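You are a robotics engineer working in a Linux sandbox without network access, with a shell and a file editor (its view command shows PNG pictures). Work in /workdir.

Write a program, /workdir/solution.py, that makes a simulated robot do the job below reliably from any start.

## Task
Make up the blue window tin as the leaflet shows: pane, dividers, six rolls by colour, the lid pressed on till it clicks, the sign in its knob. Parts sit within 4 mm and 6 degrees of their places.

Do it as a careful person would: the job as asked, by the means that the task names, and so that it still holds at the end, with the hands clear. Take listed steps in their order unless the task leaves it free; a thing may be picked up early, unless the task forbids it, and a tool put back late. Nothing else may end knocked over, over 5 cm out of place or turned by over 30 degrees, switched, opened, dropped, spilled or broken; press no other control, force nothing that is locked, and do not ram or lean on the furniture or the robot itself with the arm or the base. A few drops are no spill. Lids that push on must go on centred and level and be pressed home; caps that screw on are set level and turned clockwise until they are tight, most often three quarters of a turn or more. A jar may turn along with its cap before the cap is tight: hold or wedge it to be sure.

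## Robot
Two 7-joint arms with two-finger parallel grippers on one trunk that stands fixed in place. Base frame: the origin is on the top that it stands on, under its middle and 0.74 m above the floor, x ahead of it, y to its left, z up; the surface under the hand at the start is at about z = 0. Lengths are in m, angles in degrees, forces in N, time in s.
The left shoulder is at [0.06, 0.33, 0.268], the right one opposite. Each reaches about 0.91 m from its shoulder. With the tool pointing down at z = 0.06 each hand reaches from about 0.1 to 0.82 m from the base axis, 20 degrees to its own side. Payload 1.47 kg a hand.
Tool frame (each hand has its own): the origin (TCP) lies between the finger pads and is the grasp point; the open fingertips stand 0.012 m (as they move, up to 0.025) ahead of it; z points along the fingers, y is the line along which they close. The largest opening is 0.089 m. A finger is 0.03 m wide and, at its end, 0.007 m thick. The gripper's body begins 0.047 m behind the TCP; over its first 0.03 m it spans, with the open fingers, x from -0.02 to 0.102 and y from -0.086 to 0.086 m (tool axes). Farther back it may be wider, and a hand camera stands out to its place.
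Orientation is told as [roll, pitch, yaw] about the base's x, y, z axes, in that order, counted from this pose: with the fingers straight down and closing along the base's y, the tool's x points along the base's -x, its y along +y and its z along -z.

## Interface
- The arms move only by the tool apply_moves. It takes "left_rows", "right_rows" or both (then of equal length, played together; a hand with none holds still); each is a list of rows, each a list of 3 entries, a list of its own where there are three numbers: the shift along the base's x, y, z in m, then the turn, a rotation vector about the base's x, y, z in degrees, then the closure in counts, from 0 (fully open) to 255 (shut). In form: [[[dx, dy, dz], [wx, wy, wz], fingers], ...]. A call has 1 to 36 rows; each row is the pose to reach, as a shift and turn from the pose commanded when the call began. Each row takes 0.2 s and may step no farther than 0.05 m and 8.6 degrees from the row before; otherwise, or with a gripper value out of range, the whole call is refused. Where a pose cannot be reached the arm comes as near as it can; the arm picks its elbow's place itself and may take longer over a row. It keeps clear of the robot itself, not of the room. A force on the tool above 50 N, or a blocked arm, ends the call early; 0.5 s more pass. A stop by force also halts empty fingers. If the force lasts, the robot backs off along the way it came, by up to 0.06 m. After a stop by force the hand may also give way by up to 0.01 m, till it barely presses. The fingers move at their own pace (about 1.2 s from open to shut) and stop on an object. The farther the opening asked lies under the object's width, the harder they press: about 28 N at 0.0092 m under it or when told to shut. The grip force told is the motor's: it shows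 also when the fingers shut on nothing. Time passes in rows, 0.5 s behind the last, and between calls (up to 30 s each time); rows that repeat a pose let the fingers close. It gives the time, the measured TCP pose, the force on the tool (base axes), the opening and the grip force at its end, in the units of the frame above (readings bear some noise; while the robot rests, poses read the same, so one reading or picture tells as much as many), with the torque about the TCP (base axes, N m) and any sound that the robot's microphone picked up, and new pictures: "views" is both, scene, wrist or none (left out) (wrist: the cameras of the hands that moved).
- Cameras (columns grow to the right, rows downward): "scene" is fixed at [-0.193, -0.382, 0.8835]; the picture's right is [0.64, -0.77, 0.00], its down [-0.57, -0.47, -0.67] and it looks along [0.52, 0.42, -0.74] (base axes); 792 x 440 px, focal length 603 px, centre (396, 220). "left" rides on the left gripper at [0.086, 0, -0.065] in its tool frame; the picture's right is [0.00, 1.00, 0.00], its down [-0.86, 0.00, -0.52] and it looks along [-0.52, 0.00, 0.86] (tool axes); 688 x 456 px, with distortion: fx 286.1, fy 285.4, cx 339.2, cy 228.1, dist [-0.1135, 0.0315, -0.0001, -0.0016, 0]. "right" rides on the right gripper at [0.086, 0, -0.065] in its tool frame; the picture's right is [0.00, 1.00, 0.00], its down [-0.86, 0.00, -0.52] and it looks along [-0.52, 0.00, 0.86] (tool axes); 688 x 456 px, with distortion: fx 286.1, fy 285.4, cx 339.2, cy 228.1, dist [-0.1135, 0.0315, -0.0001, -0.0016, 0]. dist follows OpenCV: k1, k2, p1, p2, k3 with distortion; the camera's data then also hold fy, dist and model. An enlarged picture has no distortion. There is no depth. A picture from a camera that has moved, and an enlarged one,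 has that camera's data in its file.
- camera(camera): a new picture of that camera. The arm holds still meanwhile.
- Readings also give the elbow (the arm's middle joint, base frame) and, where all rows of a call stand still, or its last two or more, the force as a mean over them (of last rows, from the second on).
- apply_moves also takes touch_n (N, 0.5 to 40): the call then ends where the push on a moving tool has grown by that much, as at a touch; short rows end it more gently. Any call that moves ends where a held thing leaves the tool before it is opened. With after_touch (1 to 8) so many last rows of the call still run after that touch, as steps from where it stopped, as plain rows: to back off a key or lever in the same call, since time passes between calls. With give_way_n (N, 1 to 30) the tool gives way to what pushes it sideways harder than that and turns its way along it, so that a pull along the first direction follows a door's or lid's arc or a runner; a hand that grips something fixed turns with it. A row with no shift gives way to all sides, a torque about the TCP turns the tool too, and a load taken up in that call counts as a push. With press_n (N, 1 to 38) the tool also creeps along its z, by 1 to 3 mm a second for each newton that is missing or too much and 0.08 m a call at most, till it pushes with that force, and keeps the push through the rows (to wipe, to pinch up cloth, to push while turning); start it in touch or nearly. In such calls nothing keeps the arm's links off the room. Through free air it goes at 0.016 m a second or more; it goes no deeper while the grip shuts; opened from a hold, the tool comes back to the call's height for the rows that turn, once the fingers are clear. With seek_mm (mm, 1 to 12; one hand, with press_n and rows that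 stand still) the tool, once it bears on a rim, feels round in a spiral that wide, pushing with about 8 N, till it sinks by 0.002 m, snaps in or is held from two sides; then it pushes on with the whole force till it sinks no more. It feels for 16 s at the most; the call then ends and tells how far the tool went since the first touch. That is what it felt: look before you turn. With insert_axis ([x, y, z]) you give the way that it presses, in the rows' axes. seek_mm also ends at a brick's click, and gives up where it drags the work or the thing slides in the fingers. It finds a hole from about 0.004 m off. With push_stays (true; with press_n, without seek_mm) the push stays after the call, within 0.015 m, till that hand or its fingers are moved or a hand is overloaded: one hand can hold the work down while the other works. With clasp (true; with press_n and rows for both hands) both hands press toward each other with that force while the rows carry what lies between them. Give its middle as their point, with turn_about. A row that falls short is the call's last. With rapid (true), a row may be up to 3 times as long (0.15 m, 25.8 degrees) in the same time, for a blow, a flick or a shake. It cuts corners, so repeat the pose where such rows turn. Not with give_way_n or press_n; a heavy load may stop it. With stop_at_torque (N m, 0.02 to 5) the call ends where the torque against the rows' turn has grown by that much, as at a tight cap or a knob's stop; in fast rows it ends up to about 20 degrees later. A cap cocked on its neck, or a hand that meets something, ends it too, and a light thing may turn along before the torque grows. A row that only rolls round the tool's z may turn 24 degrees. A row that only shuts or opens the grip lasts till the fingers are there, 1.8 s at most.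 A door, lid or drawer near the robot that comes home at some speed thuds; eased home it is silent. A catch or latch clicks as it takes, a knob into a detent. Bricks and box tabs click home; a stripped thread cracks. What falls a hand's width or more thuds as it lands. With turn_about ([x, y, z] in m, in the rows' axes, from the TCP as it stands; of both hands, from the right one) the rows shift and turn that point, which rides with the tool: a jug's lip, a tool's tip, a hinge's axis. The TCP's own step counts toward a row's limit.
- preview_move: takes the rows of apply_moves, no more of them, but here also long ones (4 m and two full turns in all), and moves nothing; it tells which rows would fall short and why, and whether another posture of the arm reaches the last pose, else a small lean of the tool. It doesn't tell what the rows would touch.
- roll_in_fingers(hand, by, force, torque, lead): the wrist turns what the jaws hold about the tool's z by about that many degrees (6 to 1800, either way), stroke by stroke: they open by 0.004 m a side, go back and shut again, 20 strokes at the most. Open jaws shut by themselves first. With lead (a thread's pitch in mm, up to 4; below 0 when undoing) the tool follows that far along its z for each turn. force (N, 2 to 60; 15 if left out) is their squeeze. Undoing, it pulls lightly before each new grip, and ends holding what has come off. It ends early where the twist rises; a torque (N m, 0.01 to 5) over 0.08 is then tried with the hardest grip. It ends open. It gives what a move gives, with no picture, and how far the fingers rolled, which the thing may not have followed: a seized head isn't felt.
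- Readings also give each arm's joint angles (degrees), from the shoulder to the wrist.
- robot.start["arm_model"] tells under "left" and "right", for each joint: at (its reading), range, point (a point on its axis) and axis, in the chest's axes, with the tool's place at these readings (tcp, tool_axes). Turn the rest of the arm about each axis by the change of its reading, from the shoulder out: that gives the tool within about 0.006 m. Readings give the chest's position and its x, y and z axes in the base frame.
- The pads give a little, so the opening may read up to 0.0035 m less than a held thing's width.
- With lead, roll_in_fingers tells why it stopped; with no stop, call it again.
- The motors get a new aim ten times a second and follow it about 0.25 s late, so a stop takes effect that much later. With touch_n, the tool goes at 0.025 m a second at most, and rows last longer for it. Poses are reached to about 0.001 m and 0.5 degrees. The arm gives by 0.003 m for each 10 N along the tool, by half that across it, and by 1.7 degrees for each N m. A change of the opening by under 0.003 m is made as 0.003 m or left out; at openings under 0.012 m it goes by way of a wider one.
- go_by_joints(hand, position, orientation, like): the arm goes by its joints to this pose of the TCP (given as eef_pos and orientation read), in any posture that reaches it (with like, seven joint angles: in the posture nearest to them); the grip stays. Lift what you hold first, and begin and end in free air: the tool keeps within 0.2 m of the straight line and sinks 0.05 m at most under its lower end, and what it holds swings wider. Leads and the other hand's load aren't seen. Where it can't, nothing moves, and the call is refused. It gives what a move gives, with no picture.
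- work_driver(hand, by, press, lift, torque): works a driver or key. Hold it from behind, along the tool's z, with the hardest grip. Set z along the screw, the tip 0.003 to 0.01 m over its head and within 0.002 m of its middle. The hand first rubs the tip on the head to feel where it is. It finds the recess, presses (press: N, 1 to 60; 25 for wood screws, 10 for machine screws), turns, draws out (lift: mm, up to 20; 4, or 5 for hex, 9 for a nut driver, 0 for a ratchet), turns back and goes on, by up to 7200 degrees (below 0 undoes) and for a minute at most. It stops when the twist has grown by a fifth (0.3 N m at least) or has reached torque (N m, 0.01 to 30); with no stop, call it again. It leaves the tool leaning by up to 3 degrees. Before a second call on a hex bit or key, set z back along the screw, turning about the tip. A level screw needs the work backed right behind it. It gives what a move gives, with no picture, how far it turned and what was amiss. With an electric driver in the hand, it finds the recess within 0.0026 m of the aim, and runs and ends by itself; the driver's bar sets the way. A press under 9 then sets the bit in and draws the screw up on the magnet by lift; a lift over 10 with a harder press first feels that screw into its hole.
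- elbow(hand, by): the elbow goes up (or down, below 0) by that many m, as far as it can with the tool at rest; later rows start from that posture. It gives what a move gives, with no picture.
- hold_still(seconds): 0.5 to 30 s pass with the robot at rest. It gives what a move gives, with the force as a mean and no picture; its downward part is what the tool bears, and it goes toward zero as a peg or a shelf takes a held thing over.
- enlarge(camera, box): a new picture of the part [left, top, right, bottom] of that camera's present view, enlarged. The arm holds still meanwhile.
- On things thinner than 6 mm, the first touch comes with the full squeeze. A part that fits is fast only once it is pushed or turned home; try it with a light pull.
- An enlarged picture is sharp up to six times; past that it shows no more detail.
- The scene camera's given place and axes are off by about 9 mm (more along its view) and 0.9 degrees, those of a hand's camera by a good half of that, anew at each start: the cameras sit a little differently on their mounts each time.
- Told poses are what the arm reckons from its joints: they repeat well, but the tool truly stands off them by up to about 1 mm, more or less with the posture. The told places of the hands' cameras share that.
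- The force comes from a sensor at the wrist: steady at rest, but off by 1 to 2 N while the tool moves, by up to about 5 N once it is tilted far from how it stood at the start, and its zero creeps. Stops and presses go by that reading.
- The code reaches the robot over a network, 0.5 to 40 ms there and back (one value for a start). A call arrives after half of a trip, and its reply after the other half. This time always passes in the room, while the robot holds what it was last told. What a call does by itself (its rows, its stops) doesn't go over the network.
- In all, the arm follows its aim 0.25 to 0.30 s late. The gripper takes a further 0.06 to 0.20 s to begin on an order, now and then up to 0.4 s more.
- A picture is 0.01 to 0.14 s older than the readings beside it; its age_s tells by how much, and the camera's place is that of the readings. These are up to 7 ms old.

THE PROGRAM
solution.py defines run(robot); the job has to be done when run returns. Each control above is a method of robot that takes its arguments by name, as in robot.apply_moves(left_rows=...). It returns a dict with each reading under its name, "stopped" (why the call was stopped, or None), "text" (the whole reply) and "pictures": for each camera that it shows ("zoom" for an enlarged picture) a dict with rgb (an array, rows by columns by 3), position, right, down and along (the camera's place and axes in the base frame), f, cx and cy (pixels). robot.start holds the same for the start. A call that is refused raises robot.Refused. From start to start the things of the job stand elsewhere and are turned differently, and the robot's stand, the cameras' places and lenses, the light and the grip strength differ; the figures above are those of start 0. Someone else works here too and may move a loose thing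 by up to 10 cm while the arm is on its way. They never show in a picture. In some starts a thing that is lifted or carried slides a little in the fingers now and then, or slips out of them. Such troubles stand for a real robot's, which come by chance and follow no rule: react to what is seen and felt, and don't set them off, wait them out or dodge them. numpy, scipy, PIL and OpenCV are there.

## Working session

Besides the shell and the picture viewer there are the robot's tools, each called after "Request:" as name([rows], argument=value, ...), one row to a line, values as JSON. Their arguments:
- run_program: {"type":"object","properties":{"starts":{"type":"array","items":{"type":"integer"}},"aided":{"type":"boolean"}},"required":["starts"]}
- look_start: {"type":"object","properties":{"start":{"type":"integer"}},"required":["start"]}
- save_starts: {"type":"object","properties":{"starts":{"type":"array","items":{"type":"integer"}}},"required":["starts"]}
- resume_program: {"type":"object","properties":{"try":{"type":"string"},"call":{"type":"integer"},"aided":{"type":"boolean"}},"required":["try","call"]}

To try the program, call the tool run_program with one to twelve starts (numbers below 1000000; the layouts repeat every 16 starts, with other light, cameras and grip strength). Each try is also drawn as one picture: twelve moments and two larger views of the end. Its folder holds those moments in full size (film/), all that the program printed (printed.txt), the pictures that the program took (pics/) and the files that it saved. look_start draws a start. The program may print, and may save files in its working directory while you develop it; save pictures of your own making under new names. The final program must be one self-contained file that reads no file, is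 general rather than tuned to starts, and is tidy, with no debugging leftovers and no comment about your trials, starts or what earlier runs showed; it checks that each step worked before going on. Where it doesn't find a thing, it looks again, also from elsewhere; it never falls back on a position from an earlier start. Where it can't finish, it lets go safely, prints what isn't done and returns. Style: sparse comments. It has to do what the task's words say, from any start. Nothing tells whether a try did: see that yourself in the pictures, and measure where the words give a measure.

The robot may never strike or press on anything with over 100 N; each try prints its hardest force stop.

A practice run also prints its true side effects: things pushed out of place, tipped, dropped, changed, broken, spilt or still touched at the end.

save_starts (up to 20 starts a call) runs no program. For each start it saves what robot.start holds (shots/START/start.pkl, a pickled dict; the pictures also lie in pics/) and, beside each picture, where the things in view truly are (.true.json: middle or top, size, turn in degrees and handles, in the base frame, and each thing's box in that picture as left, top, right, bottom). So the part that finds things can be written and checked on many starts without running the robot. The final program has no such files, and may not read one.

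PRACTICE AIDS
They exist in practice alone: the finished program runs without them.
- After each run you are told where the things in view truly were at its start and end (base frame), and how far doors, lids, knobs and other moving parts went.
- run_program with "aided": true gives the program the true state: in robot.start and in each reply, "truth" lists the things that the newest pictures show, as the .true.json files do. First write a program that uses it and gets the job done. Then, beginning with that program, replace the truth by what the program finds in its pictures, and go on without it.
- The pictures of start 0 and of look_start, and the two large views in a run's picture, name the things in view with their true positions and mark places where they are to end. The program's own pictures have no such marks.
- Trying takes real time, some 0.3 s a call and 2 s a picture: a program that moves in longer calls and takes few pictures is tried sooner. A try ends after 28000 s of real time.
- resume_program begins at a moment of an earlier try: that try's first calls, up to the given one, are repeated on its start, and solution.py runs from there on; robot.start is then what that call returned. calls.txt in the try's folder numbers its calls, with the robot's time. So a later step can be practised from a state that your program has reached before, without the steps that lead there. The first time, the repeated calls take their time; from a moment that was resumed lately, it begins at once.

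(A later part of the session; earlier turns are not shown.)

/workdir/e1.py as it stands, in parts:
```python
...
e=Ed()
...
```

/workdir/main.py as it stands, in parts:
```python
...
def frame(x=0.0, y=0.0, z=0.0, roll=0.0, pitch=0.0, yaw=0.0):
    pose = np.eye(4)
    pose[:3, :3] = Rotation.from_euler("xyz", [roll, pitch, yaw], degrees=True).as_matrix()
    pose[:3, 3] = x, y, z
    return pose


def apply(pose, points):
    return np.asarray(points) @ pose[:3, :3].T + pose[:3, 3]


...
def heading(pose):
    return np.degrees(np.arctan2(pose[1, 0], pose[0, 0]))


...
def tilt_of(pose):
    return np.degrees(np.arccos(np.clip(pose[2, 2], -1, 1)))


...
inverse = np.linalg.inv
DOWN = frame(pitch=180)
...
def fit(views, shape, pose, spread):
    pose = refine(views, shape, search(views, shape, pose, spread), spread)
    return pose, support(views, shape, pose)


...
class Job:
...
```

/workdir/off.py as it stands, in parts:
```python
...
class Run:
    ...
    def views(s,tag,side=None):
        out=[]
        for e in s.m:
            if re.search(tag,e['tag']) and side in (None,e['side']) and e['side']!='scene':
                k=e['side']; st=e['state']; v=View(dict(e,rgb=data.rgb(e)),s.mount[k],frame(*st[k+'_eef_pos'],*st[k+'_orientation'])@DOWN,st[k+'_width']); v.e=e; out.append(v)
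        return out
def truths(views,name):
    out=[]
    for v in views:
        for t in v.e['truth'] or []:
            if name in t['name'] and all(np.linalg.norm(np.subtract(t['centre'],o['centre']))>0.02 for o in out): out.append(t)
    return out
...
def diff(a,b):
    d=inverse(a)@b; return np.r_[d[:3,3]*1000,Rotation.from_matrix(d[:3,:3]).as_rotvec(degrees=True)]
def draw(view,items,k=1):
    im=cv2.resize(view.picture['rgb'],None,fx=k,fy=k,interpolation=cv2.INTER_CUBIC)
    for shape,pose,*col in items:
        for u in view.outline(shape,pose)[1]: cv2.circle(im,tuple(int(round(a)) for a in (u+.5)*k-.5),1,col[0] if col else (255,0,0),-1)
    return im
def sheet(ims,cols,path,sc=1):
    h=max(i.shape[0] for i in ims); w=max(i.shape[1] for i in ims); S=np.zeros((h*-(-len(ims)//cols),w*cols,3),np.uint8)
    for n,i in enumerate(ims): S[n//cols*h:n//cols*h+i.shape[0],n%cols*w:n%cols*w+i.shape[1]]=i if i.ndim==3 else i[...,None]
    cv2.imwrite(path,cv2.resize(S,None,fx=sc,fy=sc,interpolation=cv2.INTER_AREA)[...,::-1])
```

Request:
run_program(starts=[356,358,360,364,365,366,367,368], aided=true)

```text
start 356: the program ran to its end; ended at 702 s after 371 calls; force stops 0; side effects: none; picture: runs/035_start356/film.png
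truly, at the start (base frame, m): blue window tin middle [0.212, -0.036, 0.045], turned -12.0 degrees; window pane middle [0.399, 0.305, 0.05], turned -88.0 degrees; long divider middle [0.349, 0.303, 0.036], turned -88.0 degrees; short divider middle [0.251, 0.269, 0.036], turned -88.0 degrees; short divider middle [0.298, 0.331, 0.036], turned -88.0 degrees; yellow sign middle [0.199, 0.296, 0.036], turned -88.0 degrees; white cracker roll middle [0.402, -0.305, 0.057], turned -71.0 degrees; white cracker roll middle [0.53, -0.477, 0.025], turned 10.0 degrees; pink cracker roll middle [0.415, -0.389, 0.057], turned -31.0 degrees; pink cracker roll middle [0.47, -0.209, 0.057], turned -111.0 degrees; green cracker roll middle [0.389, -0.221, 0.057], turned -111.0 degrees; green cracker roll middle [0.495, -0.293, 0.057], turned -44.0 degrees; blue tin lid middle [0.271, -0.325, 0.038], turned -81.0 degrees; cracker tin leaflet middle [0.585, 0.019, 0.133], turned -84.0 degrees; roll board middle [0.35, -0.313, 0.004], turned -81.0 degrees
truly, at the end (base frame, m): blue window tin middle [0.212, -0.036, 0.045], turned -12.0 degrees; window pane middle [0.448, 0.344, 0.006], turned -88.0 degrees; long divider middle [0.349, 0.303, 0.036], turned -88.0 degrees; short divider middle [0.25, 0.269, 0.036], turned -88.0 degrees; short divider middle [0.298, 0.331, 0.036], turned -88.0 degrees; yellow sign middle [0.199, 0.296, 0.036], turned -88.0 degrees; white cracker roll middle [0.402, -0.305, 0.057], turned -71.0 degrees; white cracker roll middle [0.53, -0.477, 0.025], turned 10.0 degrees; pink cracker roll middle [0.415, -0.389, 0.057], turned -31.0 degrees; pink cracker roll middle [0.47, -0.209, 0.057], turned -111.0 degrees; green cracker roll middle [0.389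, -0.221, 0.057], turned -111.0 degrees; green cracker roll middle [0.495, -0.293, 0.057], turned -44.0 degrees; blue tin lid middle [0.271, -0.325, 0.038], turned -81.0 degrees; slotted board middle [0.299, 0.301, 0.011], turned -88.0 degrees; roll board middle [0.35, -0.313, 0.004], turned -81.0 degrees
Trying again: the pane is not in the fingers.
Trying again: the pane is not in the fingers.
Trying again: the pane is not in the fingers.
Trying again: the pane seems to have been moved.
Not done: pane, long divider, short divider, short divider, white roll, white roll, pink roll, pink roll, green roll, green roll, lid, sign

start 358: the program ran to its end; ended at 1392 s after 796 calls; force stops 0; side effects: none; picture: runs/035_start358/film.png
truly, at the start (base frame, m): blue window tin middle [0.221, 0.012, 0.045], turned -73.0 degrees; window pane middle [0.402, 0.314, 0.05], turned -81.0 degrees; long divider middle [0.353, 0.306, 0.036], turned -81.0 degrees; short divider middle [0.259, 0.26, 0.036], turned -81.0 degrees; short divider middle [0.299, 0.327, 0.036], turned -81.0 degrees; yellow sign middle [0.205, 0.282, 0.036], turned -81.0 degrees; white cracker roll middle [0.384, -0.284, 0.057], turned -73.0 degrees; white cracker roll middle [0.475, -0.358, 0.057], turned -33.0 degrees; pink cracker roll middle [0.394, -0.368, 0.057], turned -33.0 degrees; pink cracker roll middle [0.455, -0.19, 0.057], turned -113.0 degrees; green cracker roll middle [0.374, -0.199, 0.057], turned -113.0 degrees; green cracker roll middle [0.465, -0.274, 0.057], turned -73.0 degrees; blue tin lid middle [0.248, -0.308, 0.038], turned 94.0 degrees; cracker tin leaflet middle [0.579, 0.051, 0.133], turned -85.0 degrees; roll board middle [0.332, -0.29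, 0.004], turned -83.0 degrees
truly, at the end (base frame, m): blue window tin middle [0.222, 0.012, 0.045], turned -73.0 degrees; window pane middle [0.152, -0.01, 0.046], turned -73.0 degrees; long divider middle [0.224, 0.012, 0.032], turned 107.0 degrees; short divider middle [0.214, 0.047, 0.032], turned -163.0 degrees; short divider middle [0.306, 0.327, 0.036], turned -80.0 degrees; yellow sign middle [0.21, 0.281, 0.036], turned -80.0 degrees; white cracker roll middle [0.384, -0.284, 0.057], turned -73.0 degrees; white cracker roll middle [0.475, -0.358, 0.057], turned -33.0 degrees; pink cracker roll middle [0.394, -0.368, 0.057], turned -33.0 degrees; pink cracker roll middle [0.455, -0.19, 0.057], turned -113.0 degrees; green cracker roll middle [0.374, -0.199, 0.057], turned -113.0 degrees; green cracker roll middle [0.465, -0.274, 0.057], turned -73.0 degrees; blue tin lid middle [0.248, -0.308, 0.038], turned 94.0 degrees; slotted board middle [0.309, 0.297, 0.011], turned -80.0 degrees; roll board middle [0.332, -0.29, 0.004], turned -83.0 degrees
Trying again: the pane is not in the fingers.
Trying again: the hand met something beside the pane.
Trying again: the long divider is not in the fingers.
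Trying again: the long divider is askew or not alone in the fingers.
Trying again: the long divider is askew or not alone in the fingers.
Trying again: the short divider is not where it was.
Trying again: the short divider is not in the fingers.
Trying again: the short divider is not in the fingers.
Not done: short divider, white roll, white roll, pink roll, pink roll, green roll, green roll, lid, sign

start 360: the program ran to its end; ended at 1236 s after 639 calls; force stops 0; side effects: none; picture: runs/035_start360/film.png
truly, at the start (base frame, m): blue window tin middle [0.24, -0.13, 0.045], turned 12.0 degrees; window pane middle [0.485, 0.169, 0.05], turned -89.0 degrees; long divider middle [0.435, 0.168, 0.036], turned -89.0 degrees; short divider middle [0.336, 0.137, 0.036], turned -89.0 degrees; short divider middle [0.385, 0.198, 0.036], turned -89.0 degrees; yellow sign middle [0.285, 0.166, 0.036], turned -89.0 degrees; white cracker roll middle [0.432, -0.372, 0.057], turned -79.0 degrees; white cracker roll middle [0.606, -0.45, 0.025], turned -91.0 degrees; pink cracker roll middle [0.433, -0.457, 0.057], turned -39.0 degrees; pink cracker roll middle [0.512, -0.285, 0.057], turned -119.0 degrees; green cracker roll middle [0.43, -0.287, 0.057], turned -119.0 degrees; green cracker roll middle [0.514, -0.37, 0.057], turned -79.0 degrees; blue tin lid middle [0.3, -0.374, 0.038], turned -89.0 degrees; roll board middle [0.38, -0.373, 0.004], turned -89.0 degrees; slotted board middle [0.385, 0.168, 0.011], turned -89.0 degrees; cracker tin leaflet middle [0.648, -0.041, 0.133], turned -88.0 degrees
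truly, at the end (base frame, m): blue window tin middle [0.238, -0.13, 0.045], turned 11.0 degrees; window pane middle [0.254, -0.201, 0.046], turned 11.0 degrees; long divider middle [0.237, -0.129, 0.032], turned 11.0 degrees; short divider middle [0.202, -0.135, 0.032], turned -79.0 degrees; short divider middle [0.382, 0.186, 0.036], turned -90.0 degrees; yellow sign middle [0.284, 0.157, 0.036], turned -91.0 degrees; white cracker roll middle [0.432, -0.372, 0.057], turned -79.0 degrees; white cracker roll middle [0.606, -0.45, 0.025], turned -91.0 degrees; pink cracker roll middle [0.433, -0.457, 0.057], turned -39.0 degrees; pink cracker roll middle [0.512, -0.285, 0.057], turned -119.0 degrees; green cracker roll middle [0.43, -0.287, 0.057], turned -119.0 degrees; green cracker roll middle [0.514, -0.37, 0.057], turned -79.0 degrees; blue tin lid middle [0.3, -0.374, 0.038], turned -89.0 degrees; slotted board middle [0.384, 0.156, 0.011], turned -90.0 degrees; roll board middle [0.38, -0.373, 0.004], turned -89.0 degrees
Trying again: the pane is not in the fingers.
Trying again: the pane is askew or not alone in the fingers.
Trying again: the pane is not in the fingers.
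Trying again: the long divider is not in the fingers.
Trying again: the short divider is not in the fingers.
Not done: short divider, white roll, white roll, pink roll, pink roll, green roll, green roll, lid, sign

start 364: the program ran to its end; ended at 551 s after 313 calls; force stops 0; side effects: none; picture: runs/035_start364/film.png
truly, at the start (base frame, m): blue window tin middle [0.273, 0.016, 0.045], turned 166.0 degrees; window pane middle [0.413, 0.335, 0.05], turned -86.0 degrees; long divider middle [0.363, 0.332, 0.036], turned -86.0 degrees; short divider middle [0.265, 0.296, 0.036], turned -86.0 degrees; short divider middle [0.311, 0.359, 0.036], turned -86.0 degrees; yellow sign middle [0.213, 0.322, 0.036], turned -86.0 degrees; white cracker roll middle [0.403, -0.309, 0.057], turned -168.0 degrees; white cracker roll middle [0.524, -0.447, 0.025], turned 2.0 degrees; pink cracker roll middle [0.431, -0.476, 0.025], turned -2.0 degrees; pink cracker roll middle [0.491, -0.141, 0.057], turned 100.0 degrees; green cracker roll middle [0.413, -0.198, 0.057], turned -137.0 degrees; green cracker roll middle [0.522, -0.221, 0.057], turned 59.0 degrees; blue tin lid middle [0.239, -0.245, 0.036], turned 104.0 degrees; roll board middle [0.37, -0.266, 0.004], turned -84.0 degrees; cracker tin leaflet middle [0.605, 0.071, 0.133], turned -84.0 degrees; slotted board middle [0.313, 0.329, 0.011], turned -86.0 degrees
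truly, at the end (base frame, m): blue window tin middle [0.274, 0.017, 0.045], turned 166.0 degrees; window pane middle [0.413, 0.335, 0.05], turned -86.0 degrees; long divider middle [0.363, 0.332, 0.036], turned -86.0 degrees; short divider middle [0.266, 0.296, 0.036], turned -86.0 degrees; short divider middle [0.312, 0.359, 0.036], turned -86.0 degrees; yellow sign middle [0.273, 0.019, 0.151], turned 167.0 degrees; white cracker roll middle [0.403, -0.309, 0.057], turned -168.0 degrees; white cracker roll middle [0.524, -0.447, 0.025], turned 2.0 degrees; pink cracker roll middle [0.431, -0.476, 0.025], turned -2.0 degrees; pink cracker roll middle [0.491, -0.141, 0.057], turned 100.0 degrees; green cracker roll middle [0.413, -0.198, 0.057], turned -137.0 degrees; green cracker roll middle [0.522, -0.221, 0.057], turned 59.0 degrees; blue tin lid middle [0.274, 0.019, 0.108], turned -14.0 degrees; slotted board middle [0.314, 0.329, 0.011], turned -86.0 degrees; roll board middle [0.37, -0.266, 0.004], turned -84.0 degrees
Trying again: the lid is not in the fingers.
Trying again: the sign is not in the fingers.
Not done: pane, long divider, short divider, short divider, white roll, white roll, pink roll, pink roll, green roll, green roll

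start 365: the program ran to its end; ended at 709 s after 372 calls; force stops 0; side effects: none; picture: runs/035_start365/film.png
truly, at the start (base frame, m): blue window tin middle [0.336, 0.185, 0.045], turned 28.0 degrees; window pane middle [0.518, 0.472, 0.05], turned -87.0 degrees; long divider middle [0.468, 0.469, 0.036], turned -87.0 degrees; short divider middle [0.37, 0.434, 0.036], turned -87.0 degrees; short divider middle [0.417, 0.497, 0.036], turned -87.0 degrees; yellow sign middle [0.318, 0.462, 0.036], turned -87.0 degrees; white cracker roll middle [0.394, -0.13, 0.057], turned -88.0 degrees; white cracker roll middle [0.46, -0.339, 0.025], turned -12.0 degrees; pink cracker roll middle [0.383, -0.214, 0.057], turned -48.0 degrees; pink cracker roll middle [0.487, -0.056, 0.057], turned -128.0 degrees; green cracker roll middle [0.406, -0.046, 0.057], turned -128.0 degrees; green cracker roll middle [0.491, -0.148, 0.057], turned -72.0 degrees; blue tin lid middle [0.244, -0.149, 0.037], turned -95.0 degrees; cracker tin leaflet middle [0.65, 0.145, 0.133], turned -96.0 degrees; roll board middle [0.343, -0.123, 0.004], turned -98.0 degrees; slotted board middle [0.418, 0.467, 0.011], turned -87.0 degrees
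truly, at the end (base frame, m): blue window tin middle [0.336, 0.185, 0.045], turned 28.0 degrees; window pane middle [0.37, 0.121, 0.046], turned -152.0 degrees; long divider middle [0.335, 0.186, 0.032], turned -152.0 degrees; short divider middle [0.303, 0.169, 0.032], turned 118.0 degrees; short divider middle [0.415, 0.497, 0.036], turned -87.0 degrees; yellow sign middle [0.317, 0.461, 0.036], turned -87.0 degrees; white cracker roll middle [0.394, -0.13, 0.057], turned -88.0 degrees; white cracker roll middle [0.46, -0.339, 0.025], turned -12.0 degrees; pink cracker roll middle [0.383, -0.214, 0.057], turned -48.0 degrees; pink cracker roll middle [0.487, -0.056, 0.057], turned -128.0 degrees; green cracker roll middle [0.406, -0.046, 0.057], turned -128.0 degrees; green cracker roll middle [0.491, -0.148, 0.057], turned -72.0 degrees; blue tin lid middle [0.244, -0.149, 0.037], turned -95.0 degrees; roll board middle [0.343, -0.123, 0.004], turned -98.0 degrees; slotted board middle [0.417, 0.467, 0.011], turned -87.0 degrees
Trying again: the pane is not in the fingers.
Trying again: the long divider is not in the fingers.
Trying again: the short divider is not in the fingers.
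Not done: short divider, white roll, white roll, pink roll, pink roll, green roll, green roll, lid, sign

start 366: the program ran to its end; ended at 963 s after 506 calls; force stops 0; side effects: none; picture: runs/035_start366/film.png
truly, at the start (base frame, m): blue window tin middle [0.25, 0.144, 0.045], turned -175.0 degrees; window pane middle [0.452, 0.444, 0.05], turned -94.0 degrees; long divider middle [0.402, 0.447, 0.036], turned -94.0 degrees; short divider middle [0.3, 0.424, 0.036], turned -94.0 degrees; short divider middle [0.354, 0.48, 0.036], turned -94.0 degrees; yellow sign middle [0.252, 0.457, 0.036], turned -94.0 degrees; white cracker roll middle [0.394, -0.136, 0.057], turned -79.0 degrees; white cracker roll middle [0.477, -0.22, 0.057], turned -39.0 degrees; pink cracker roll middle [0.395, -0.221, 0.057], turned -39.0 degrees; pink cracker roll middle [0.475, -0.05, 0.057], turned -119.0 degrees; green cracker roll middle [0.393, -0.051, 0.057], turned -119.0 degrees; green cracker roll middle [0.476, -0.135, 0.057], turned -79.0 degrees; blue tin lid middle [0.216, -0.148, 0.038], turned 173.0 degrees; roll board middle [0.342, -0.137, 0.004], turned -89.0 degrees; cracker tin leaflet middle [0.612, 0.185, 0.133], turned -90.0 degrees; slotted board middle [0.352, 0.451, 0.011], turned -94.0 degrees
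truly, at the end (base frame, m): blue window tin middle [0.25, 0.144, 0.045], turned -175.0 degrees; window pane middle [0.243, 0.217, 0.046], turned -175.0 degrees; long divider middle [0.446, 0.188, 0.002], turned -111.0 degrees; short divider middle [0.294, 0.428, 0.036], turned -95.0 degrees; short divider middle [0.35, 0.482, 0.036], turned -95.0 degrees; yellow sign middle [0.248, 0.466, 0.036], turned -96.0 degrees; white cracker roll middle [0.394, -0.136, 0.057], turned -79.0 degrees; white cracker roll middle [0.477, -0.22, 0.057], turned -39.0 degrees; pink cracker roll middle [0.395, -0.221, 0.057], turned -39.0 degrees; pink cracker roll middle [0.475, -0.05, 0.057], turned -119.0 degrees; green cracker roll middle [0.393, -0.051, 0.057], turned -119.0 degrees; green cracker roll middle [0.476, -0.135, 0.057], turned -79.0 degrees; blue tin lid middle [0.216, -0.148, 0.038], turned 173.0 degrees; slotted board middle [0.347, 0.452, 0.011], turned -95.0 degrees; roll board middle [0.342, -0.137, 0.004], turned -89.0 degrees
Trying again: the pane is not in the fingers.
Trying again: the long divider is not in the fingers.
Trying again: the long divider is not in the fingers.
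Trying again: the long divider is not in the fingers.
Trying again: the long divider is not in the fingers.
Not done: long divider, short divider, short divider, white roll, white roll, pink roll, pink roll, green roll, green roll, lid, sign

start 367: the program ran to its end; ended at 1059 s after 583 calls; force stops 0; side effects: none; picture: runs/035_start367/film.png
truly, at the start (base frame, m): blue window tin middle [0.269, 0.061, 0.045], turned -170.0 degrees; window pane middle [0.494, 0.342, 0.05], turned -82.0 degrees; long divider middle [0.445, 0.334, 0.036], turned -82.0 degrees; short divider middle [0.35, 0.29, 0.036], turned -82.0 degrees; short divider middle [0.391, 0.357, 0.036], turned -82.0 degrees; yellow sign middle [0.296, 0.312, 0.036], turned -82.0 degrees; white cracker roll middle [0.433, -0.271, 0.057], turned -80.0 degrees; white cracker roll middle [0.544, -0.379, 0.057], turned -52.0 degrees; pink cracker roll middle [0.433, -0.356, 0.057], turned -40.0 degrees; pink cracker roll middle [0.509, -0.07, 0.025], turned 1.0 degrees; green cracker roll middle [0.438, -0.199, 0.057], turned -175.0 degrees; green cracker roll middle [0.515, -0.27, 0.057], turned -80.0 degrees; blue tin lid middle [0.301, -0.271, 0.038], turned -90.0 degrees; cracker tin leaflet middle [0.65, 0.04, 0.133], turned -90.0 degrees; roll board middle [0.381, -0.271, 0.004], turned -90.0 degrees; slotted board middle [0.395, 0.327, 0.011], turned -82.0 degrees
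truly, at the end (base frame, m): blue window tin middle [0.269, 0.061, 0.045], turned -170.0 degrees; window pane middle [0.256, 0.132, 0.046], turned -170.0 degrees; long divider middle [0.408, -0.048, 0.053], turned 0.0 degrees; short divider middle [0.357, 0.289, 0.036], turned -81.0 degrees; short divider middle [0.395, 0.356, 0.036], turned -81.0 degrees; yellow sign middle [0.302, 0.311, 0.036], turned -81.0 degrees; white cracker roll middle [0.433, -0.271, 0.057], turned -80.0 degrees; white cracker roll middle [0.544, -0.379, 0.057], turned -52.0 degrees; pink cracker roll middle [0.433, -0.356, 0.057], turned -40.0 degrees; pink cracker roll middle [0.509, -0.07, 0.025], turned 1.0 degrees; green cracker roll middle [0.438, -0.199, 0.057], turned -175.0 degrees; green cracker roll middle [0.515, -0.27, 0.057], turned -80.0 degrees; blue tin lid middle [0.301, -0.271, 0.038], turned -90.0 degrees; roll board middle [0.381, -0.271, 0.004], turned -90.0 degrees; slotted board middle [0.401, 0.326, 0.011], turned -81.0 degrees
Trying again: the pane is not in the fingers.
Trying again: the hand met something beside the pane.
Trying again: the long divider is not in the fingers.
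Trying again: the long divider is not in the fingers.
Trying again: the long divider is not in the fingers.
Trying again: the long divider catches on something.
Not done: long divider, short divider, short divider, white roll, white roll, pink roll, pink roll, green roll, green roll, lid, sign

start 368: the program ran to its end; ended at 702 s after 405 calls; force stops 0; side effects: none; picture: runs/035_start368/film.png
truly, at the start (base frame, m): blue window tin middle [0.314, 0.148, 0.045], turned 152.0 degrees; window pane middle [0.493, 0.438, 0.05], turned -92.0 degrees; long divider middle [0.443, 0.44, 0.036], turned -92.0 degrees; short divider middle [0.342, 0.415, 0.036], turned -92.0 degrees; short divider middle [0.394, 0.473, 0.036], turned -92.0 degrees; yellow sign middle [0.293, 0.447, 0.036], turned -92.0 degrees; white cracker roll middle [0.386, -0.199, 0.057], turned 97.0 degrees; white cracker roll middle [0.458, -0.265, 0.057], turned 120.0 degrees; pink cracker roll middle [0.356, -0.355, 0.025], turned 174.0 degrees; pink cracker roll middle [0.471, -0.074, 0.057], turned -126.0 degrees; green cracker roll middle [0.379, -0.058, 0.057], turned 79.0 degrees; green cracker roll middle [0.462, -0.158, 0.057], turned -86.0 degrees; blue tin lid middle [0.209, -0.136, 0.038], turned 88.0 degrees; cracker tin leaflet middle [0.628, 0.136, 0.133], turned -96.0 degrees; roll board middle [0.329, -0.145, 0.004], turned -96.0 degrees; slotted board middle [0.393, 0.443, 0.011], turned -92.0 degrees
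truly, at the end (base frame, m): blue window tin middle [0.315, 0.15, 0.045], turned 152.0 degrees; window pane middle [0.491, 0.438, 0.05], turned -92.0 degrees; long divider middle [0.441, 0.44, 0.036], turned -92.0 degrees; short divider middle [0.34, 0.415, 0.036], turned -92.0 degrees; short divider middle [0.392, 0.472, 0.036], turned -92.0 degrees; yellow sign middle [0.314, 0.153, 0.151], turned 152.0 degrees; white cracker roll middle [0.386, -0.199, 0.057], turned 97.0 degrees; white cracker roll middle [0.458, -0.265, 0.057], turned 120.0 degrees; pink cracker roll middle [0.356, -0.355, 0.025], turned 174.0 degrees; pink cracker roll middle [0.471, -0.074, 0.057], turned -126.0 degrees; green cracker roll middle [0.379, -0.058, 0.057], turned 79.0 degrees; green cracker roll middle [0.462, -0.158, 0.057], turned -86.0 degrees; blue tin lid middle [0.316, 0.152, 0.108], turned 152.0 degrees; roll board middle [0.329, -0.145, 0.004], turned -96.0 degrees; slotted board middle [0.391, 0.442, 0.011], turned -92.0 degrees
Trying again: the lid is not in the fingers.
Trying again: the lid is not in the fingers.
Trying again: the sign is not in the fingers.
Not done: pane, long divider, short divider, short divider, white roll, white roll, pink roll, pink roll, green roll, green roll
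```

```bash
cd /workdir; cat > lg.sh <<'E'
#!/bin/sh
# lg.sh run pattern
grep -v "review\|calibrate\|recover\|tin_in_place\|END mem" runs/$1/log.txt | sed -n "/$2/,\$p" | sed 's/\[\(0\.[0-9]*\), [0-9., ]*\]/[\1..]/; s/ apply_moves//; s/stopped in row [0-9]* ([a-z]* hand)://' | cut -c1-170 | head -${3:-40}
E
chmod +x lg.sh; ./lg.sh 035_start356 "DROP pane"; echo; ./lg.sh 035_start366 "DROP long"; echo;  ./lg.sh 035_start367 "DROP long" 34
```

```text
   175 DROP pane 6 [399.6 305.1 225.4][178.3 5.2 -87.8]
   218 find_parts #131 pane None  missing: pane
   247 find_fallen:pane #143 [0.97..] [406.9 313.3 23.6][105.4 -0.1 92.2] vs truth [-0.1 -0.4 0.4] tilt 105
   300 inspect:pane #170 left [0.95..] [406.8 313.7 23.8][105.4 -0.1 92.3] vs truth [0.3 -0.2 0.4] tilt 105
   326   #177 left [451.5 363.9 30.0] F [0.8, -0.1, 3.0] w 0.0756  the held thing left the tool
   326 TROUBLE #177 pick:pane the pane is not in the fingers [0.94]
   365 find_parts #206 pane None  missing: pane
   393 find_fallen:pane #218 [0.92..] [404.0 313.7 27.1][107.1 0.5 92.5] vs truth [0.3 1.7 -0.4] tilt 106
   445 inspect:pane #245 left [0.91..] [404.0 313.9 25.6][106.1 0.2 92.4] vs truth [0.6 1.0 0.1] tilt 106
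   464   #251 left [449.1 364.2 30.7] F [1.0, 0.4, 0.6] w 0.0748  the held thing left the tool
   465 TROUBLE #252 pick:pane the pane is not in the fingers [1.0]
   509 find_parts #281 pane None  missing: pane
   538 find_fallen:pane #293 [0.98..] [401.7 313.8 24.9][105.8 -0.2 92.3] vs truth [0.4 0.2 -1.0] tilt 106
   593 inspect:pane #320 left [0.92..] [402.5 314.1 25.9][106.4 0.2 92.4] vs truth [0.8 0.9 -0.5] tilt 106
   640 nudge:pane #338 
   656 inspect:pane #348 left [0.59..] [406.0 339.9 29.3][104.6 0.1 92.2] vs truth [-2.5 11.9 -4.6] tilt 97
   665 TROUBLE #352 pick:pane the pane seems to have been moved [0.38]
   696 RESULT [('pane', 5, False), ('long divider', 0, False), ('short divider', 0, False)]

   394 DROP long divider 3 [395.3 447.6 226.3][178.6 0.2 86.4]
   434 find_parts #244 long divider None  missing: long divider
   459 find_fallen:long_divider #256 [0.72..] [349.2 451.3 40.4][108.8 0.7 86.0] vs truth [0.3 -1.0 -1.1] tilt 70
   507 inspect:long_divider #279 left [0.72..] [402.0 447.2 22.9][-71.8 0.6 86.0] vs truth [0.0 0.9 1.4] tilt 70
   530   #286 left [366.9 358.3 46.5] F [0.0, -0.2, 2.4] w 0.0473  the held thing left the tool
   531 TROUBLE #287 pick:long_divider the long divider is not in the fingers [0.8]
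   571 find_parts #316 long divider None  missing: long divider
   596 find_fallen:long_divider #328 [0.76..] [349.3 450.8 39.9][108.6 -0.0 85.9] vs truth [-1.2 -1.0 0.2] tilt 69
   648 inspect:long_divider #351 left [0.72..] [401.5 447.9 22.5][-70.9 0.6 85.9] vs truth [-0.1 0.6 0.7] tilt 69
   669   #359 left [365.6 358.7 45.0] F [0.0, -0.5, 1.9] w 0.0467  the held thing left the tool
   669 TROUBLE #359 pick:long_divider the long divider is not in the fingers [0.7]
   712 find_parts #388 long divider None  missing: long divider
   737 find_fallen:long_divider #400 [0.81..] [354.3 439.1 12.0][68.9 -0.5 84.7] vs truth [-0.5 1.2 -0.2] tilt 66
   789 inspect:long_divider #423 left [0.79..] [354.0 439.3 11.8][68.8 0.1 84.6] vs truth [-0.2 1.2 -0.6] tilt 66
   836 nudge:long_divider #441 
   851 inspect:long_divider #451 left [0.82..] [350.7 402.6 11.3][68.5 -0.2 84.5] vs truth [-0.1 1.0 -1.1] tilt 66
   877 pick:long_divider #460 left [0.87] cost 9 tilt 11 0.0548 [-92.0 13.8 31.6][100.0 0.0 -0.0]
   879   #461 go_by_joints left [369.0 182.9 265.0] F [0.7, -1.6, 1.4] w 0.0467 stopped (left hand): the held thing left the tool
   883 TROUBLE #463 hand_over:long_divider the long divider is not in the fingers []
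   922 find_parts #491 long divider None  missing: long divider
   946 find_fallen:long_divider #504 [0.94..] [418.8 197.8 1.4][91.0 0.1 68.8] vs truth [-0.6 -1.1 -0.9] tilt 90
   946 RESULT [('pane', 2, True), ('long divider', 5, False), ('short divider', 0, False)]

   436 DROP long divider 5 [440.5 333.4 232.4][-174.7 5.1 -81.3]
   478 find_parts #269 long divider None  missing: long divider
   505 find_fallen:long_divider #281 [0.68..] [392.7 330.0 34.3][102.1 0.8 98.8] vs truth [-1.8 -2.7 0.0] tilt 70
   553 inspect:long_divider #304 left [0.7..] [446.4 338.7 22.3][-70.9 -0.1 98.5] vs truth [-1.2 -0.4 0.1] tilt 70
   575 TROUBLE #312 pick:long_divider the long divider is not in the fingers [0.75]
   618 find_parts #342 long divider None  missing: long divider
   645 find_fallen:long_divider #354 [0.69..] [396.2 330.3 38.3][105.6 -0.1 98.4] vs truth [-0.9 -1.0 1.0] tilt 70
   694 inspect:long_divider #377 left [0.68..] [448.9 338.6 22.4][-70.8 -0.1 98.6] vs truth [-0.5 0.1 -0.8] tilt 70
   719   #385 left [435.9 242.5 49.9] F [-3.5, 0.6, 9.2] w 0.0425  the held thing left the tool
   719 TROUBLE #385 pick:long_divider the long divider is not in the fingers [0.85]
   758 find_parts #415 long divider None  missing: long divider
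   786 find_fallen:long_divider #427 [0.69..] [399.4 329.6 37.7][105.0 -0.2 98.8] vs truth [-1.3 -1.5 0.4] tilt 70
   835 inspect:long_divider #450 left [0.69..] [452.5 338.3 22.2][-70.5 -0.1 98.9] vs truth [-0.9 0.3 -0.4] tilt 70
   881 nudge:long_divider #468 
   896 inspect:long_divider #477 left [0.68..] [458.4 301.2 22.4][-73.9 -0.1 98.9] vs truth [-1.0 1.9 -0.2] tilt 70
   918 pick:long_divider #486 left [0.71] cost 8 tilt 22 0.0562 [-97.3 -19.2 28.0][90.0 -0.0 165.0]
   944 hand_over:long_divider #502 ([0.74], '[0.0 0.0 65.0][180.0 0.0 180.0]')
   954   #509 right [269.0 59.1 156.3] F [-0.3, -0.5, 0.3] w 0.0029  touch
   958   #512 right [270.0 59.4 155.4] F [-0.6, -0.5, 1.3] w 0.0029  touch
   962   #515 right [267.7 58.7 155.5] F [-0.2, -0.6, -0.1] w 0.0029  touch
   966   #518 right [271.1 59.9 155.3] F [0.1, -0.5, 0.0] w 0.0029  touch
   970   #521 right [267.4 58.3 155.3] F [-0.3, -0.3, 0.2] w 0.0029  touch
   973   #524 right [268.9 60.6 155.6] F [-0.1, -0.5, 1.3] w 0.0029  touch
   977   #527 right [269.6 57.5 155.8] F [0.0, -0.3, 1.3] w 0.0029  touch
   981   #530 right [271.8 59.8 155.4] F [-0.3, -0.3, 0.1] w 0.0029  touch
   985   #533 right [266.0 58.3 153.4] F [-0.6, -0.6, 0.2] w 0.0029  touch
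   986 TROUBLE #534 lower the long divider catches on something []
   995   #537 right [408.7 -47.3 113.5] F [0.1, -0.4, -0.4] w 0.0029  touch
   998   #539 right [408.6 -47.4 113.5] F [-0.1, -0.4, 0.2] w 0.0029  touch
  1002   #542 right [409.3 -46.7 113.0] F [-0.4, -0.4, 1.0] w 0.0029  touch
  1006   #545 right [407.6 -48.5 113.3] F [-0.2, -0.4, 0.2] w 0.0029  touch
  1010   #548 right [410.3 -47.7 112.6] F [0.0, -0.4, 0.7] w 0.0029  touch
  1014   #551 right [406.1 -47.7 113.1] F [-0.5, -0.1, 1.0] w 0.0029  touch
  1018   #554 right [408.5 -46.5 112.7] F [-0.3, -0.3, 0.0] w 0.0029  touch
```

```bash
cd /workdir && cat > t48.py <<'E'
from t39 import *
R=Run('035_start367'); R.m=[e for e in R.m if 486<=e['n']<=510]; V=R.views('')
j=Job(Rob); p=j.long; ims=[]
for v in V:
    t=truths([v],'long divider'); st=v.e['state']
    L=frame(*st['left_eef_pos'],*st['left_orientation'])@DOWN; Rr=frame(*st['right_eef_pos'],*st['right_orientation'])@DOWN
    pose=L@inverse(frame(-.0973,-.0192,.028,90,0,165))
    if 'tin_in' in v.e['tag']: pose=Rr@inverse(frame(0,0,.065,180,0,180))
    print(v.e['n'],v.e['tag'],t and apply(inverse(pose),t[0]['centre'])*1000, t and (t[0]['yaw'],t[0]['tilt']), heading(pose),tilt_of(pose))
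    if 'hand_over' in v.e['tag']:
        seen,score=fit(V[:2],p.body,pose,[0.005,0.005,0.004,4,2,4]); print(diff(pose,seen),score)
        ims.append(draw(v,[(p.body,pose),(p.body,seen,(0,255,0))]))
    else: ims.append(draw(v,[(p.body,pose)]))
sheet(ims,3,'v/a.png',.8)
E
python3 t48.py
```

```text
490 hand_over:long_divider [ 0.97 -1.58 27.25] (0.0, 42) 179.8932077739401 45.196562616570304
[ 5.23  0.06  0.09  3.86  1.4  -1.13] 0.7433296
493 hand_over:long_divider [ 0.97 -1.58 27.25] (0.0, 42) 179.8932077739401 45.196562616570304
[ 5.23  0.06  0.09  3.86  1.4  -1.13] 0.7433296
506 set_in:long_divider tin_in_place [-5.29  0.39 27.51] (10.0, 1) -169.9 0.14142132034280472
```

View /workdir/v/a.png

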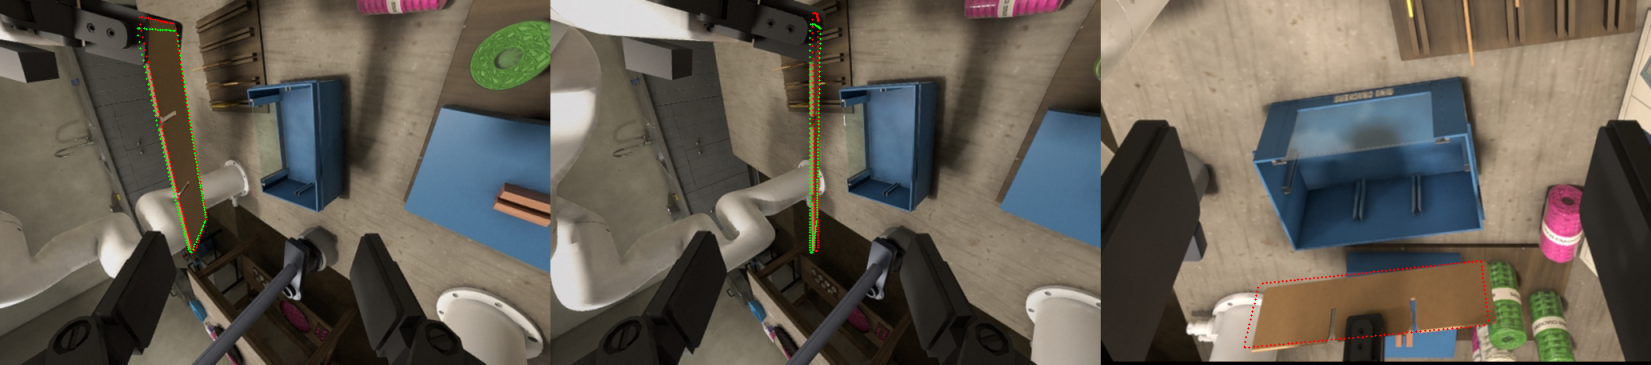

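```bash
cd /workdir && ./lg.sh 035_start358 "DROP pane" 70 | grep -v "find_parts\|lower\|check\|find_fallen"; echo; ./lg.sh 035_start360 "DROP pane" 45 | grep -v "find_parts\|lower\|check\|find_fallen"; echo; ./lg.sh 035_start367 "DROP pane" 10;  ./lg.sh 035_start368 "DROP lid" 30 | grep -v "find_parts\|lower\|check"
```

```text
   170 DROP pane 4 [403.1 313.8 230.0][-178.1 -3.3 -80.8]
   282 inspect:pane #166 left [0.96..] [404.4 309.5 21.6][-50.6 -0.1 99.2] vs truth [0.3 0.2 0.6] tilt 50
   298   #172 left [321.8 286.6 91.4] F [-0.5, 0.1, -1.0] w 0.022  touch
   300 TROUBLE #173 pick:pane the hand met something beside the pane [0.75]
   337 inspect:pane #200 left [0.92..] [404.3 309.6 21.4][-50.6 -0.1 99.3] vs truth [0.4 0.4 0.6] tilt 50
   359 pick:pane #209 left [0.89] cost 89 tilt 63 0.0029 
   390   #218 left [155.0 -20.9 101.6] F [0.1..] w 0.0029  touch
   432 inspect:long_divider #246 left [0.85..] [353.3 305.7 9.6][-3.4 -0.0 99.1] vs truth [-0.5 0.4 1.6] tilt 4
   452 pick:long_divider #255 left [0.97] cost 1 tilt 3 0.0029 
   454   #257 left [349.4 305.1 220.3] F [0.0, 0.6, -0.1] w 0.0148 heard: thud
   458 DROP long divider 3 [349.4 305.1 220.3][-174.9 1.8 -80.9]
   575 inspect:long_divider #328 left [0.65..] [354.2 309.2 22.9][-73.3 0.5 98.9] vs truth [1.1 0.1 0.1] tilt 71
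   596 TROUBLE #336 pick:long_divider the long divider is askew or not alone in the fingers [0.71]
   640 inspect:long_divider #366 left [0.65..] [356.4 309.2 22.9][-72.1 0.4 99.0] vs truth [1.1 0.3 -0.4] tilt 70
   661 TROUBLE #374 pick:long_divider the long divider is askew or not alone in the fingers [0.71]
   706 inspect:long_divider #404 left [0.68..] [359.4 309.1 22.6][-71.9 0.3 99.3] vs truth [0.8 0.6 -0.5] tilt 69
   752 nudge:long_divider #422 
   766 inspect:long_divider #431 left [0.68..] [365.3 273.3 22.6][-72.6 0.2 99.3] vs truth [0.0 1.0 -0.3] tilt 70
   789 pick:long_divider #440 left [0.69] cost 8 tilt 23 0.056 [-97.3 -19.2 28.0][90.0 0.0 165.0]
   815 hand_over:long_divider #456 ([0.72], '[0.0 0.0 65.0][180.0 0.0 180.0]')
   843   #465 right [223.8 12.1 70.5] F [0.4, -0.5, 1.0] w 0.0029  touch
   904 TROUBLE #513 inspect:short_divider the short divider is not where it was [0.27..]
   988 inspect:short_divider #568 left [0.88..] [263.9 259.4 7.8][0.0 0.0 99.3] vs truth [-0.5 0.2 -0.2] tilt 0
  1010 pick:short_divider #579 left [0.89] cost 10 tilt 0 0.0029 
  1016 DROP short divider 6 [263.8 258.8 224.5][177.9 -6.1 -80.6]
  1140 inspect:short_divider #658 left [0.62..] [262.3 250.3 21.8][72.8 0.4 99.4] vs truth [-1.2 -1.7 -1.1] tilt 70
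  1164 TROUBLE #667 pick:short_divider the short divider is not in the fingers [0.77]
  1283 inspect:short_divider #739 left [0.65..] [263.0 249.6 21.9][71.4 0.2 99.5] vs truth [-1.0 -1.1 -0.4] tilt 69
  1311 pick:short_divider #749 left [0.77] cost 13 tilt 9 0.0553 [-48.0 15.3 31.6][100.0 0.0 -0.0]
  1337 hand_over:short_divider #765 ([0.72], '[20.0 0.0 65.0][180.0 0.0 -0.0]')
  1388 RESULT [('pane', 3, True), ('long divider', 4, True), ('short divider', 4, True)]

   166 DROP pane 5 [484.7 168.4 224.1][176.2 4.2 -89.5]
   288 inspect:pane #158 left [0.83..] [482.4 172.4 22.6][78.0 -0.0 90.6] vs truth [-0.2 0.4 -0.4] tilt 78
   307 TROUBLE #165 pick:pane the pane is askew or not alone in the fingers [0.94]
   351 inspect:pane #192 left [0.83..] [484.8 171.4 22.1][75.7 -0.0 90.4] vs truth [-0.3 -0.4 -0.6] tilt 76
   372 TROUBLE #199 pick:pane the pane is not in the fingers [0.93]
   493 inspect:pane #265 left [0.83..] [484.7 171.1 22.1][76.3 0.0 90.4] vs truth [-0.6 0.1 -0.4] tilt 76
   540 nudge:pane #283 
   555 inspect:pane #292 left [0.9..] [484.4 211.2 22.7][82.8 0.1 90.5] vs truth [-0.5 -0.0 0.0] tilt 83
   580 pick:pane #300 left [0.88] cost 8 tilt 15 0.0828 [73.5 5.0 44.3][99.7 2.6 -14.8]
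   608 hand_over:pane #316 ([0.67], '[0.0 0.0 93.0][180.0 0.0 180.0]')
   639   #325 right [254.4 -200.5 98.7] F [-0.8, -0.3, -0.5] w 0.0028  touch
   698 inspect:long_divider #363 left [0.86..] [436.6 168.2 8.0][0.0 0.0 90.4] vs truth [0.2 0.4 -0.0] tilt 0
   718 pick:long_divider #372 left [0.97] cost 2 tilt 0 0.0028 
   720   #374 left [437.0 167.9 223.5] F [-0.6, 0.1, -0.1] w 0.0149 heard: thud
   724 DROP long divider 6 [437.0 167.9 223.5][-178.1 5.7 -89.9]
   846 inspect:long_divider #442 left [0.7..] [437.8 172.7 22.2][-70.2 -0.6 90.2] vs truth [-0.5 -0.1 1.6] tilt 71
   892 nudge:long_divider #460 
   907 inspect:long_divider #469 left [0.72..] [438.3 135.0 21.9][-72.3 0.0 89.6] vs truth [-0.8 1.6 -0.1] tilt 70
   930 pick:long_divider #478 left [0.73] cost 8 tilt 23 0.0561 [-97.3 -19.2 28.0][90.0 -0.0 165.0]
   957 hand_over:long_divider #494 ([0.74], '[0.0 0.0 65.0][180.0 0.0 180.0]')
   985   #503 right [238.3 -128.3 72.9] F [-0.6, -0.4, 0.3] w 0.0028  touch
  1042 inspect:short_divider #541 left [0.86..] [334.0 126.5 7.4][0.0 0.0 89.5] vs truth [0.5 1.0 -0.6] tilt 0
  1062 pick:short_divider #550 left [1.0] cost 10 tilt 0 0.0028 
  1064   #552 left [334.2 126.5 228.5] F [-0.6, 0.0, -0.2] w 0.0149 heard: thud
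  1068 DROP short divider 5 [334.2 126.5 228.4][179.5 4.7 -90.4]
  1156 inspect:short_divider #604 left [0.86..] [333.6 131.6 7.7][0.0 0.0 89.3] vs truth [0.6 0.4 -0.3] tilt 0
  1177 pick:short_divider #613 left [1.0] cost 10 tilt 0 0.0028 
  1226 RESULT [('pane', 4, True), ('long divider', 2, True), ('short divider', 2, True)]

   157 DROP pane 4 [494.6 341.9 222.0][-175.6 0.3 -81.3]
   199 find_parts #123 pane None  missing: pane
   228 find_fallen:pane #135 [0.97..] [495.3 342.0 21.8][-51.0 -0.0 98.6] vs truth [0.1 -0.2 0.1] tilt 50
   272 inspect:pane #155 left [0.96..] [495.4 341.9 21.5][-50.7 0.0 98.5] vs truth [0.1 -0.2 -0.1] tilt 50
   289   #161 left [417.8 322.8 88.3] F [-0.7, -0.3, 1.3] w 0.022  touch
   290 TROUBLE #162 pick:pane the hand met something beside the pane [0.52]
   324 inspect:pane #185 left [0.96..] [495.4 341.9 21.4][-50.8 -0.0 98.5] vs truth [0.1 -0.1 -0.2] tilt 50
   346 pick:pane #194 left [0.81] cost 14 tilt 59 0.0029 
   375   #203 left [264.8 133.6 102.4] F [0.2, 0.6, -0.4] w 0.0029  touch
   375 lower #203 [0.4 0.0 -0.4][-0.1 -0.1 -0.1]
   280 DROP lid 4 [209.3 -135.7 238.3][175.9 0.6 87.4]
   373 inspect:lid #216 right [0.96] [213.5 -137.2 8.3][0.0 0.0 87.4] vs truth [-1.2 -0.5 -0.2] tilt 0
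   397 pick:lid #227 right [1.0] cost 2 tilt 0 0.0241 
   410   #234 right [314.7 148.8 139.2] F [0.3, 0.1, -1.9] w 0.0241  touch
   415   #236 right [315.6 151.5 133.2] F [-2.9, -6.3, 20.8] w 0.0241 heard: snap
   464 inspect:sign #274 left [0.82..] [292.1 446.9 8.0][0.0 0.0 87.6] vs truth [-0.1 0.9 -0.5] tilt 0
   487 pick:sign #283 left [0.68] cost 1 tilt 0 0.0028 
   490   #285 left [292.5 446.8 230.0] F [-0.3, 0.4, -1.3] w 0.0147 heard: thud
   493 DROP sign 7 [292.5 446.8 229.9][174.8 4.4 87.6]
   558 find_fallen:sign #331 [0.99..] [235.9 438.0 2.4][65.4 -0.7 85.3] vs truth [-0.2 -0.4 0.7] tilt 115
   616 inspect:sign #356 left [0.91..] [285.2 433.7 25.3][-115.5 -0.9 85.7] vs truth [-0.2 0.7 -0.2] tilt 115
   642 pick:sign #367 left [1.0] cost 5 tilt 5 0.07 [0.0 -12.2 18.7][0.0 60.0 90.0]
   670 hand_over:sign #384 ([0.78], '[0.0 0.0 64.0][180.0 0.0 180.0]')
   683   #390 right [316.0 151.2 188.7] F [0.4..] w 0.0028  touch
   700 RESULT [('lid', 3, True), ('sign', 2, True)]
```

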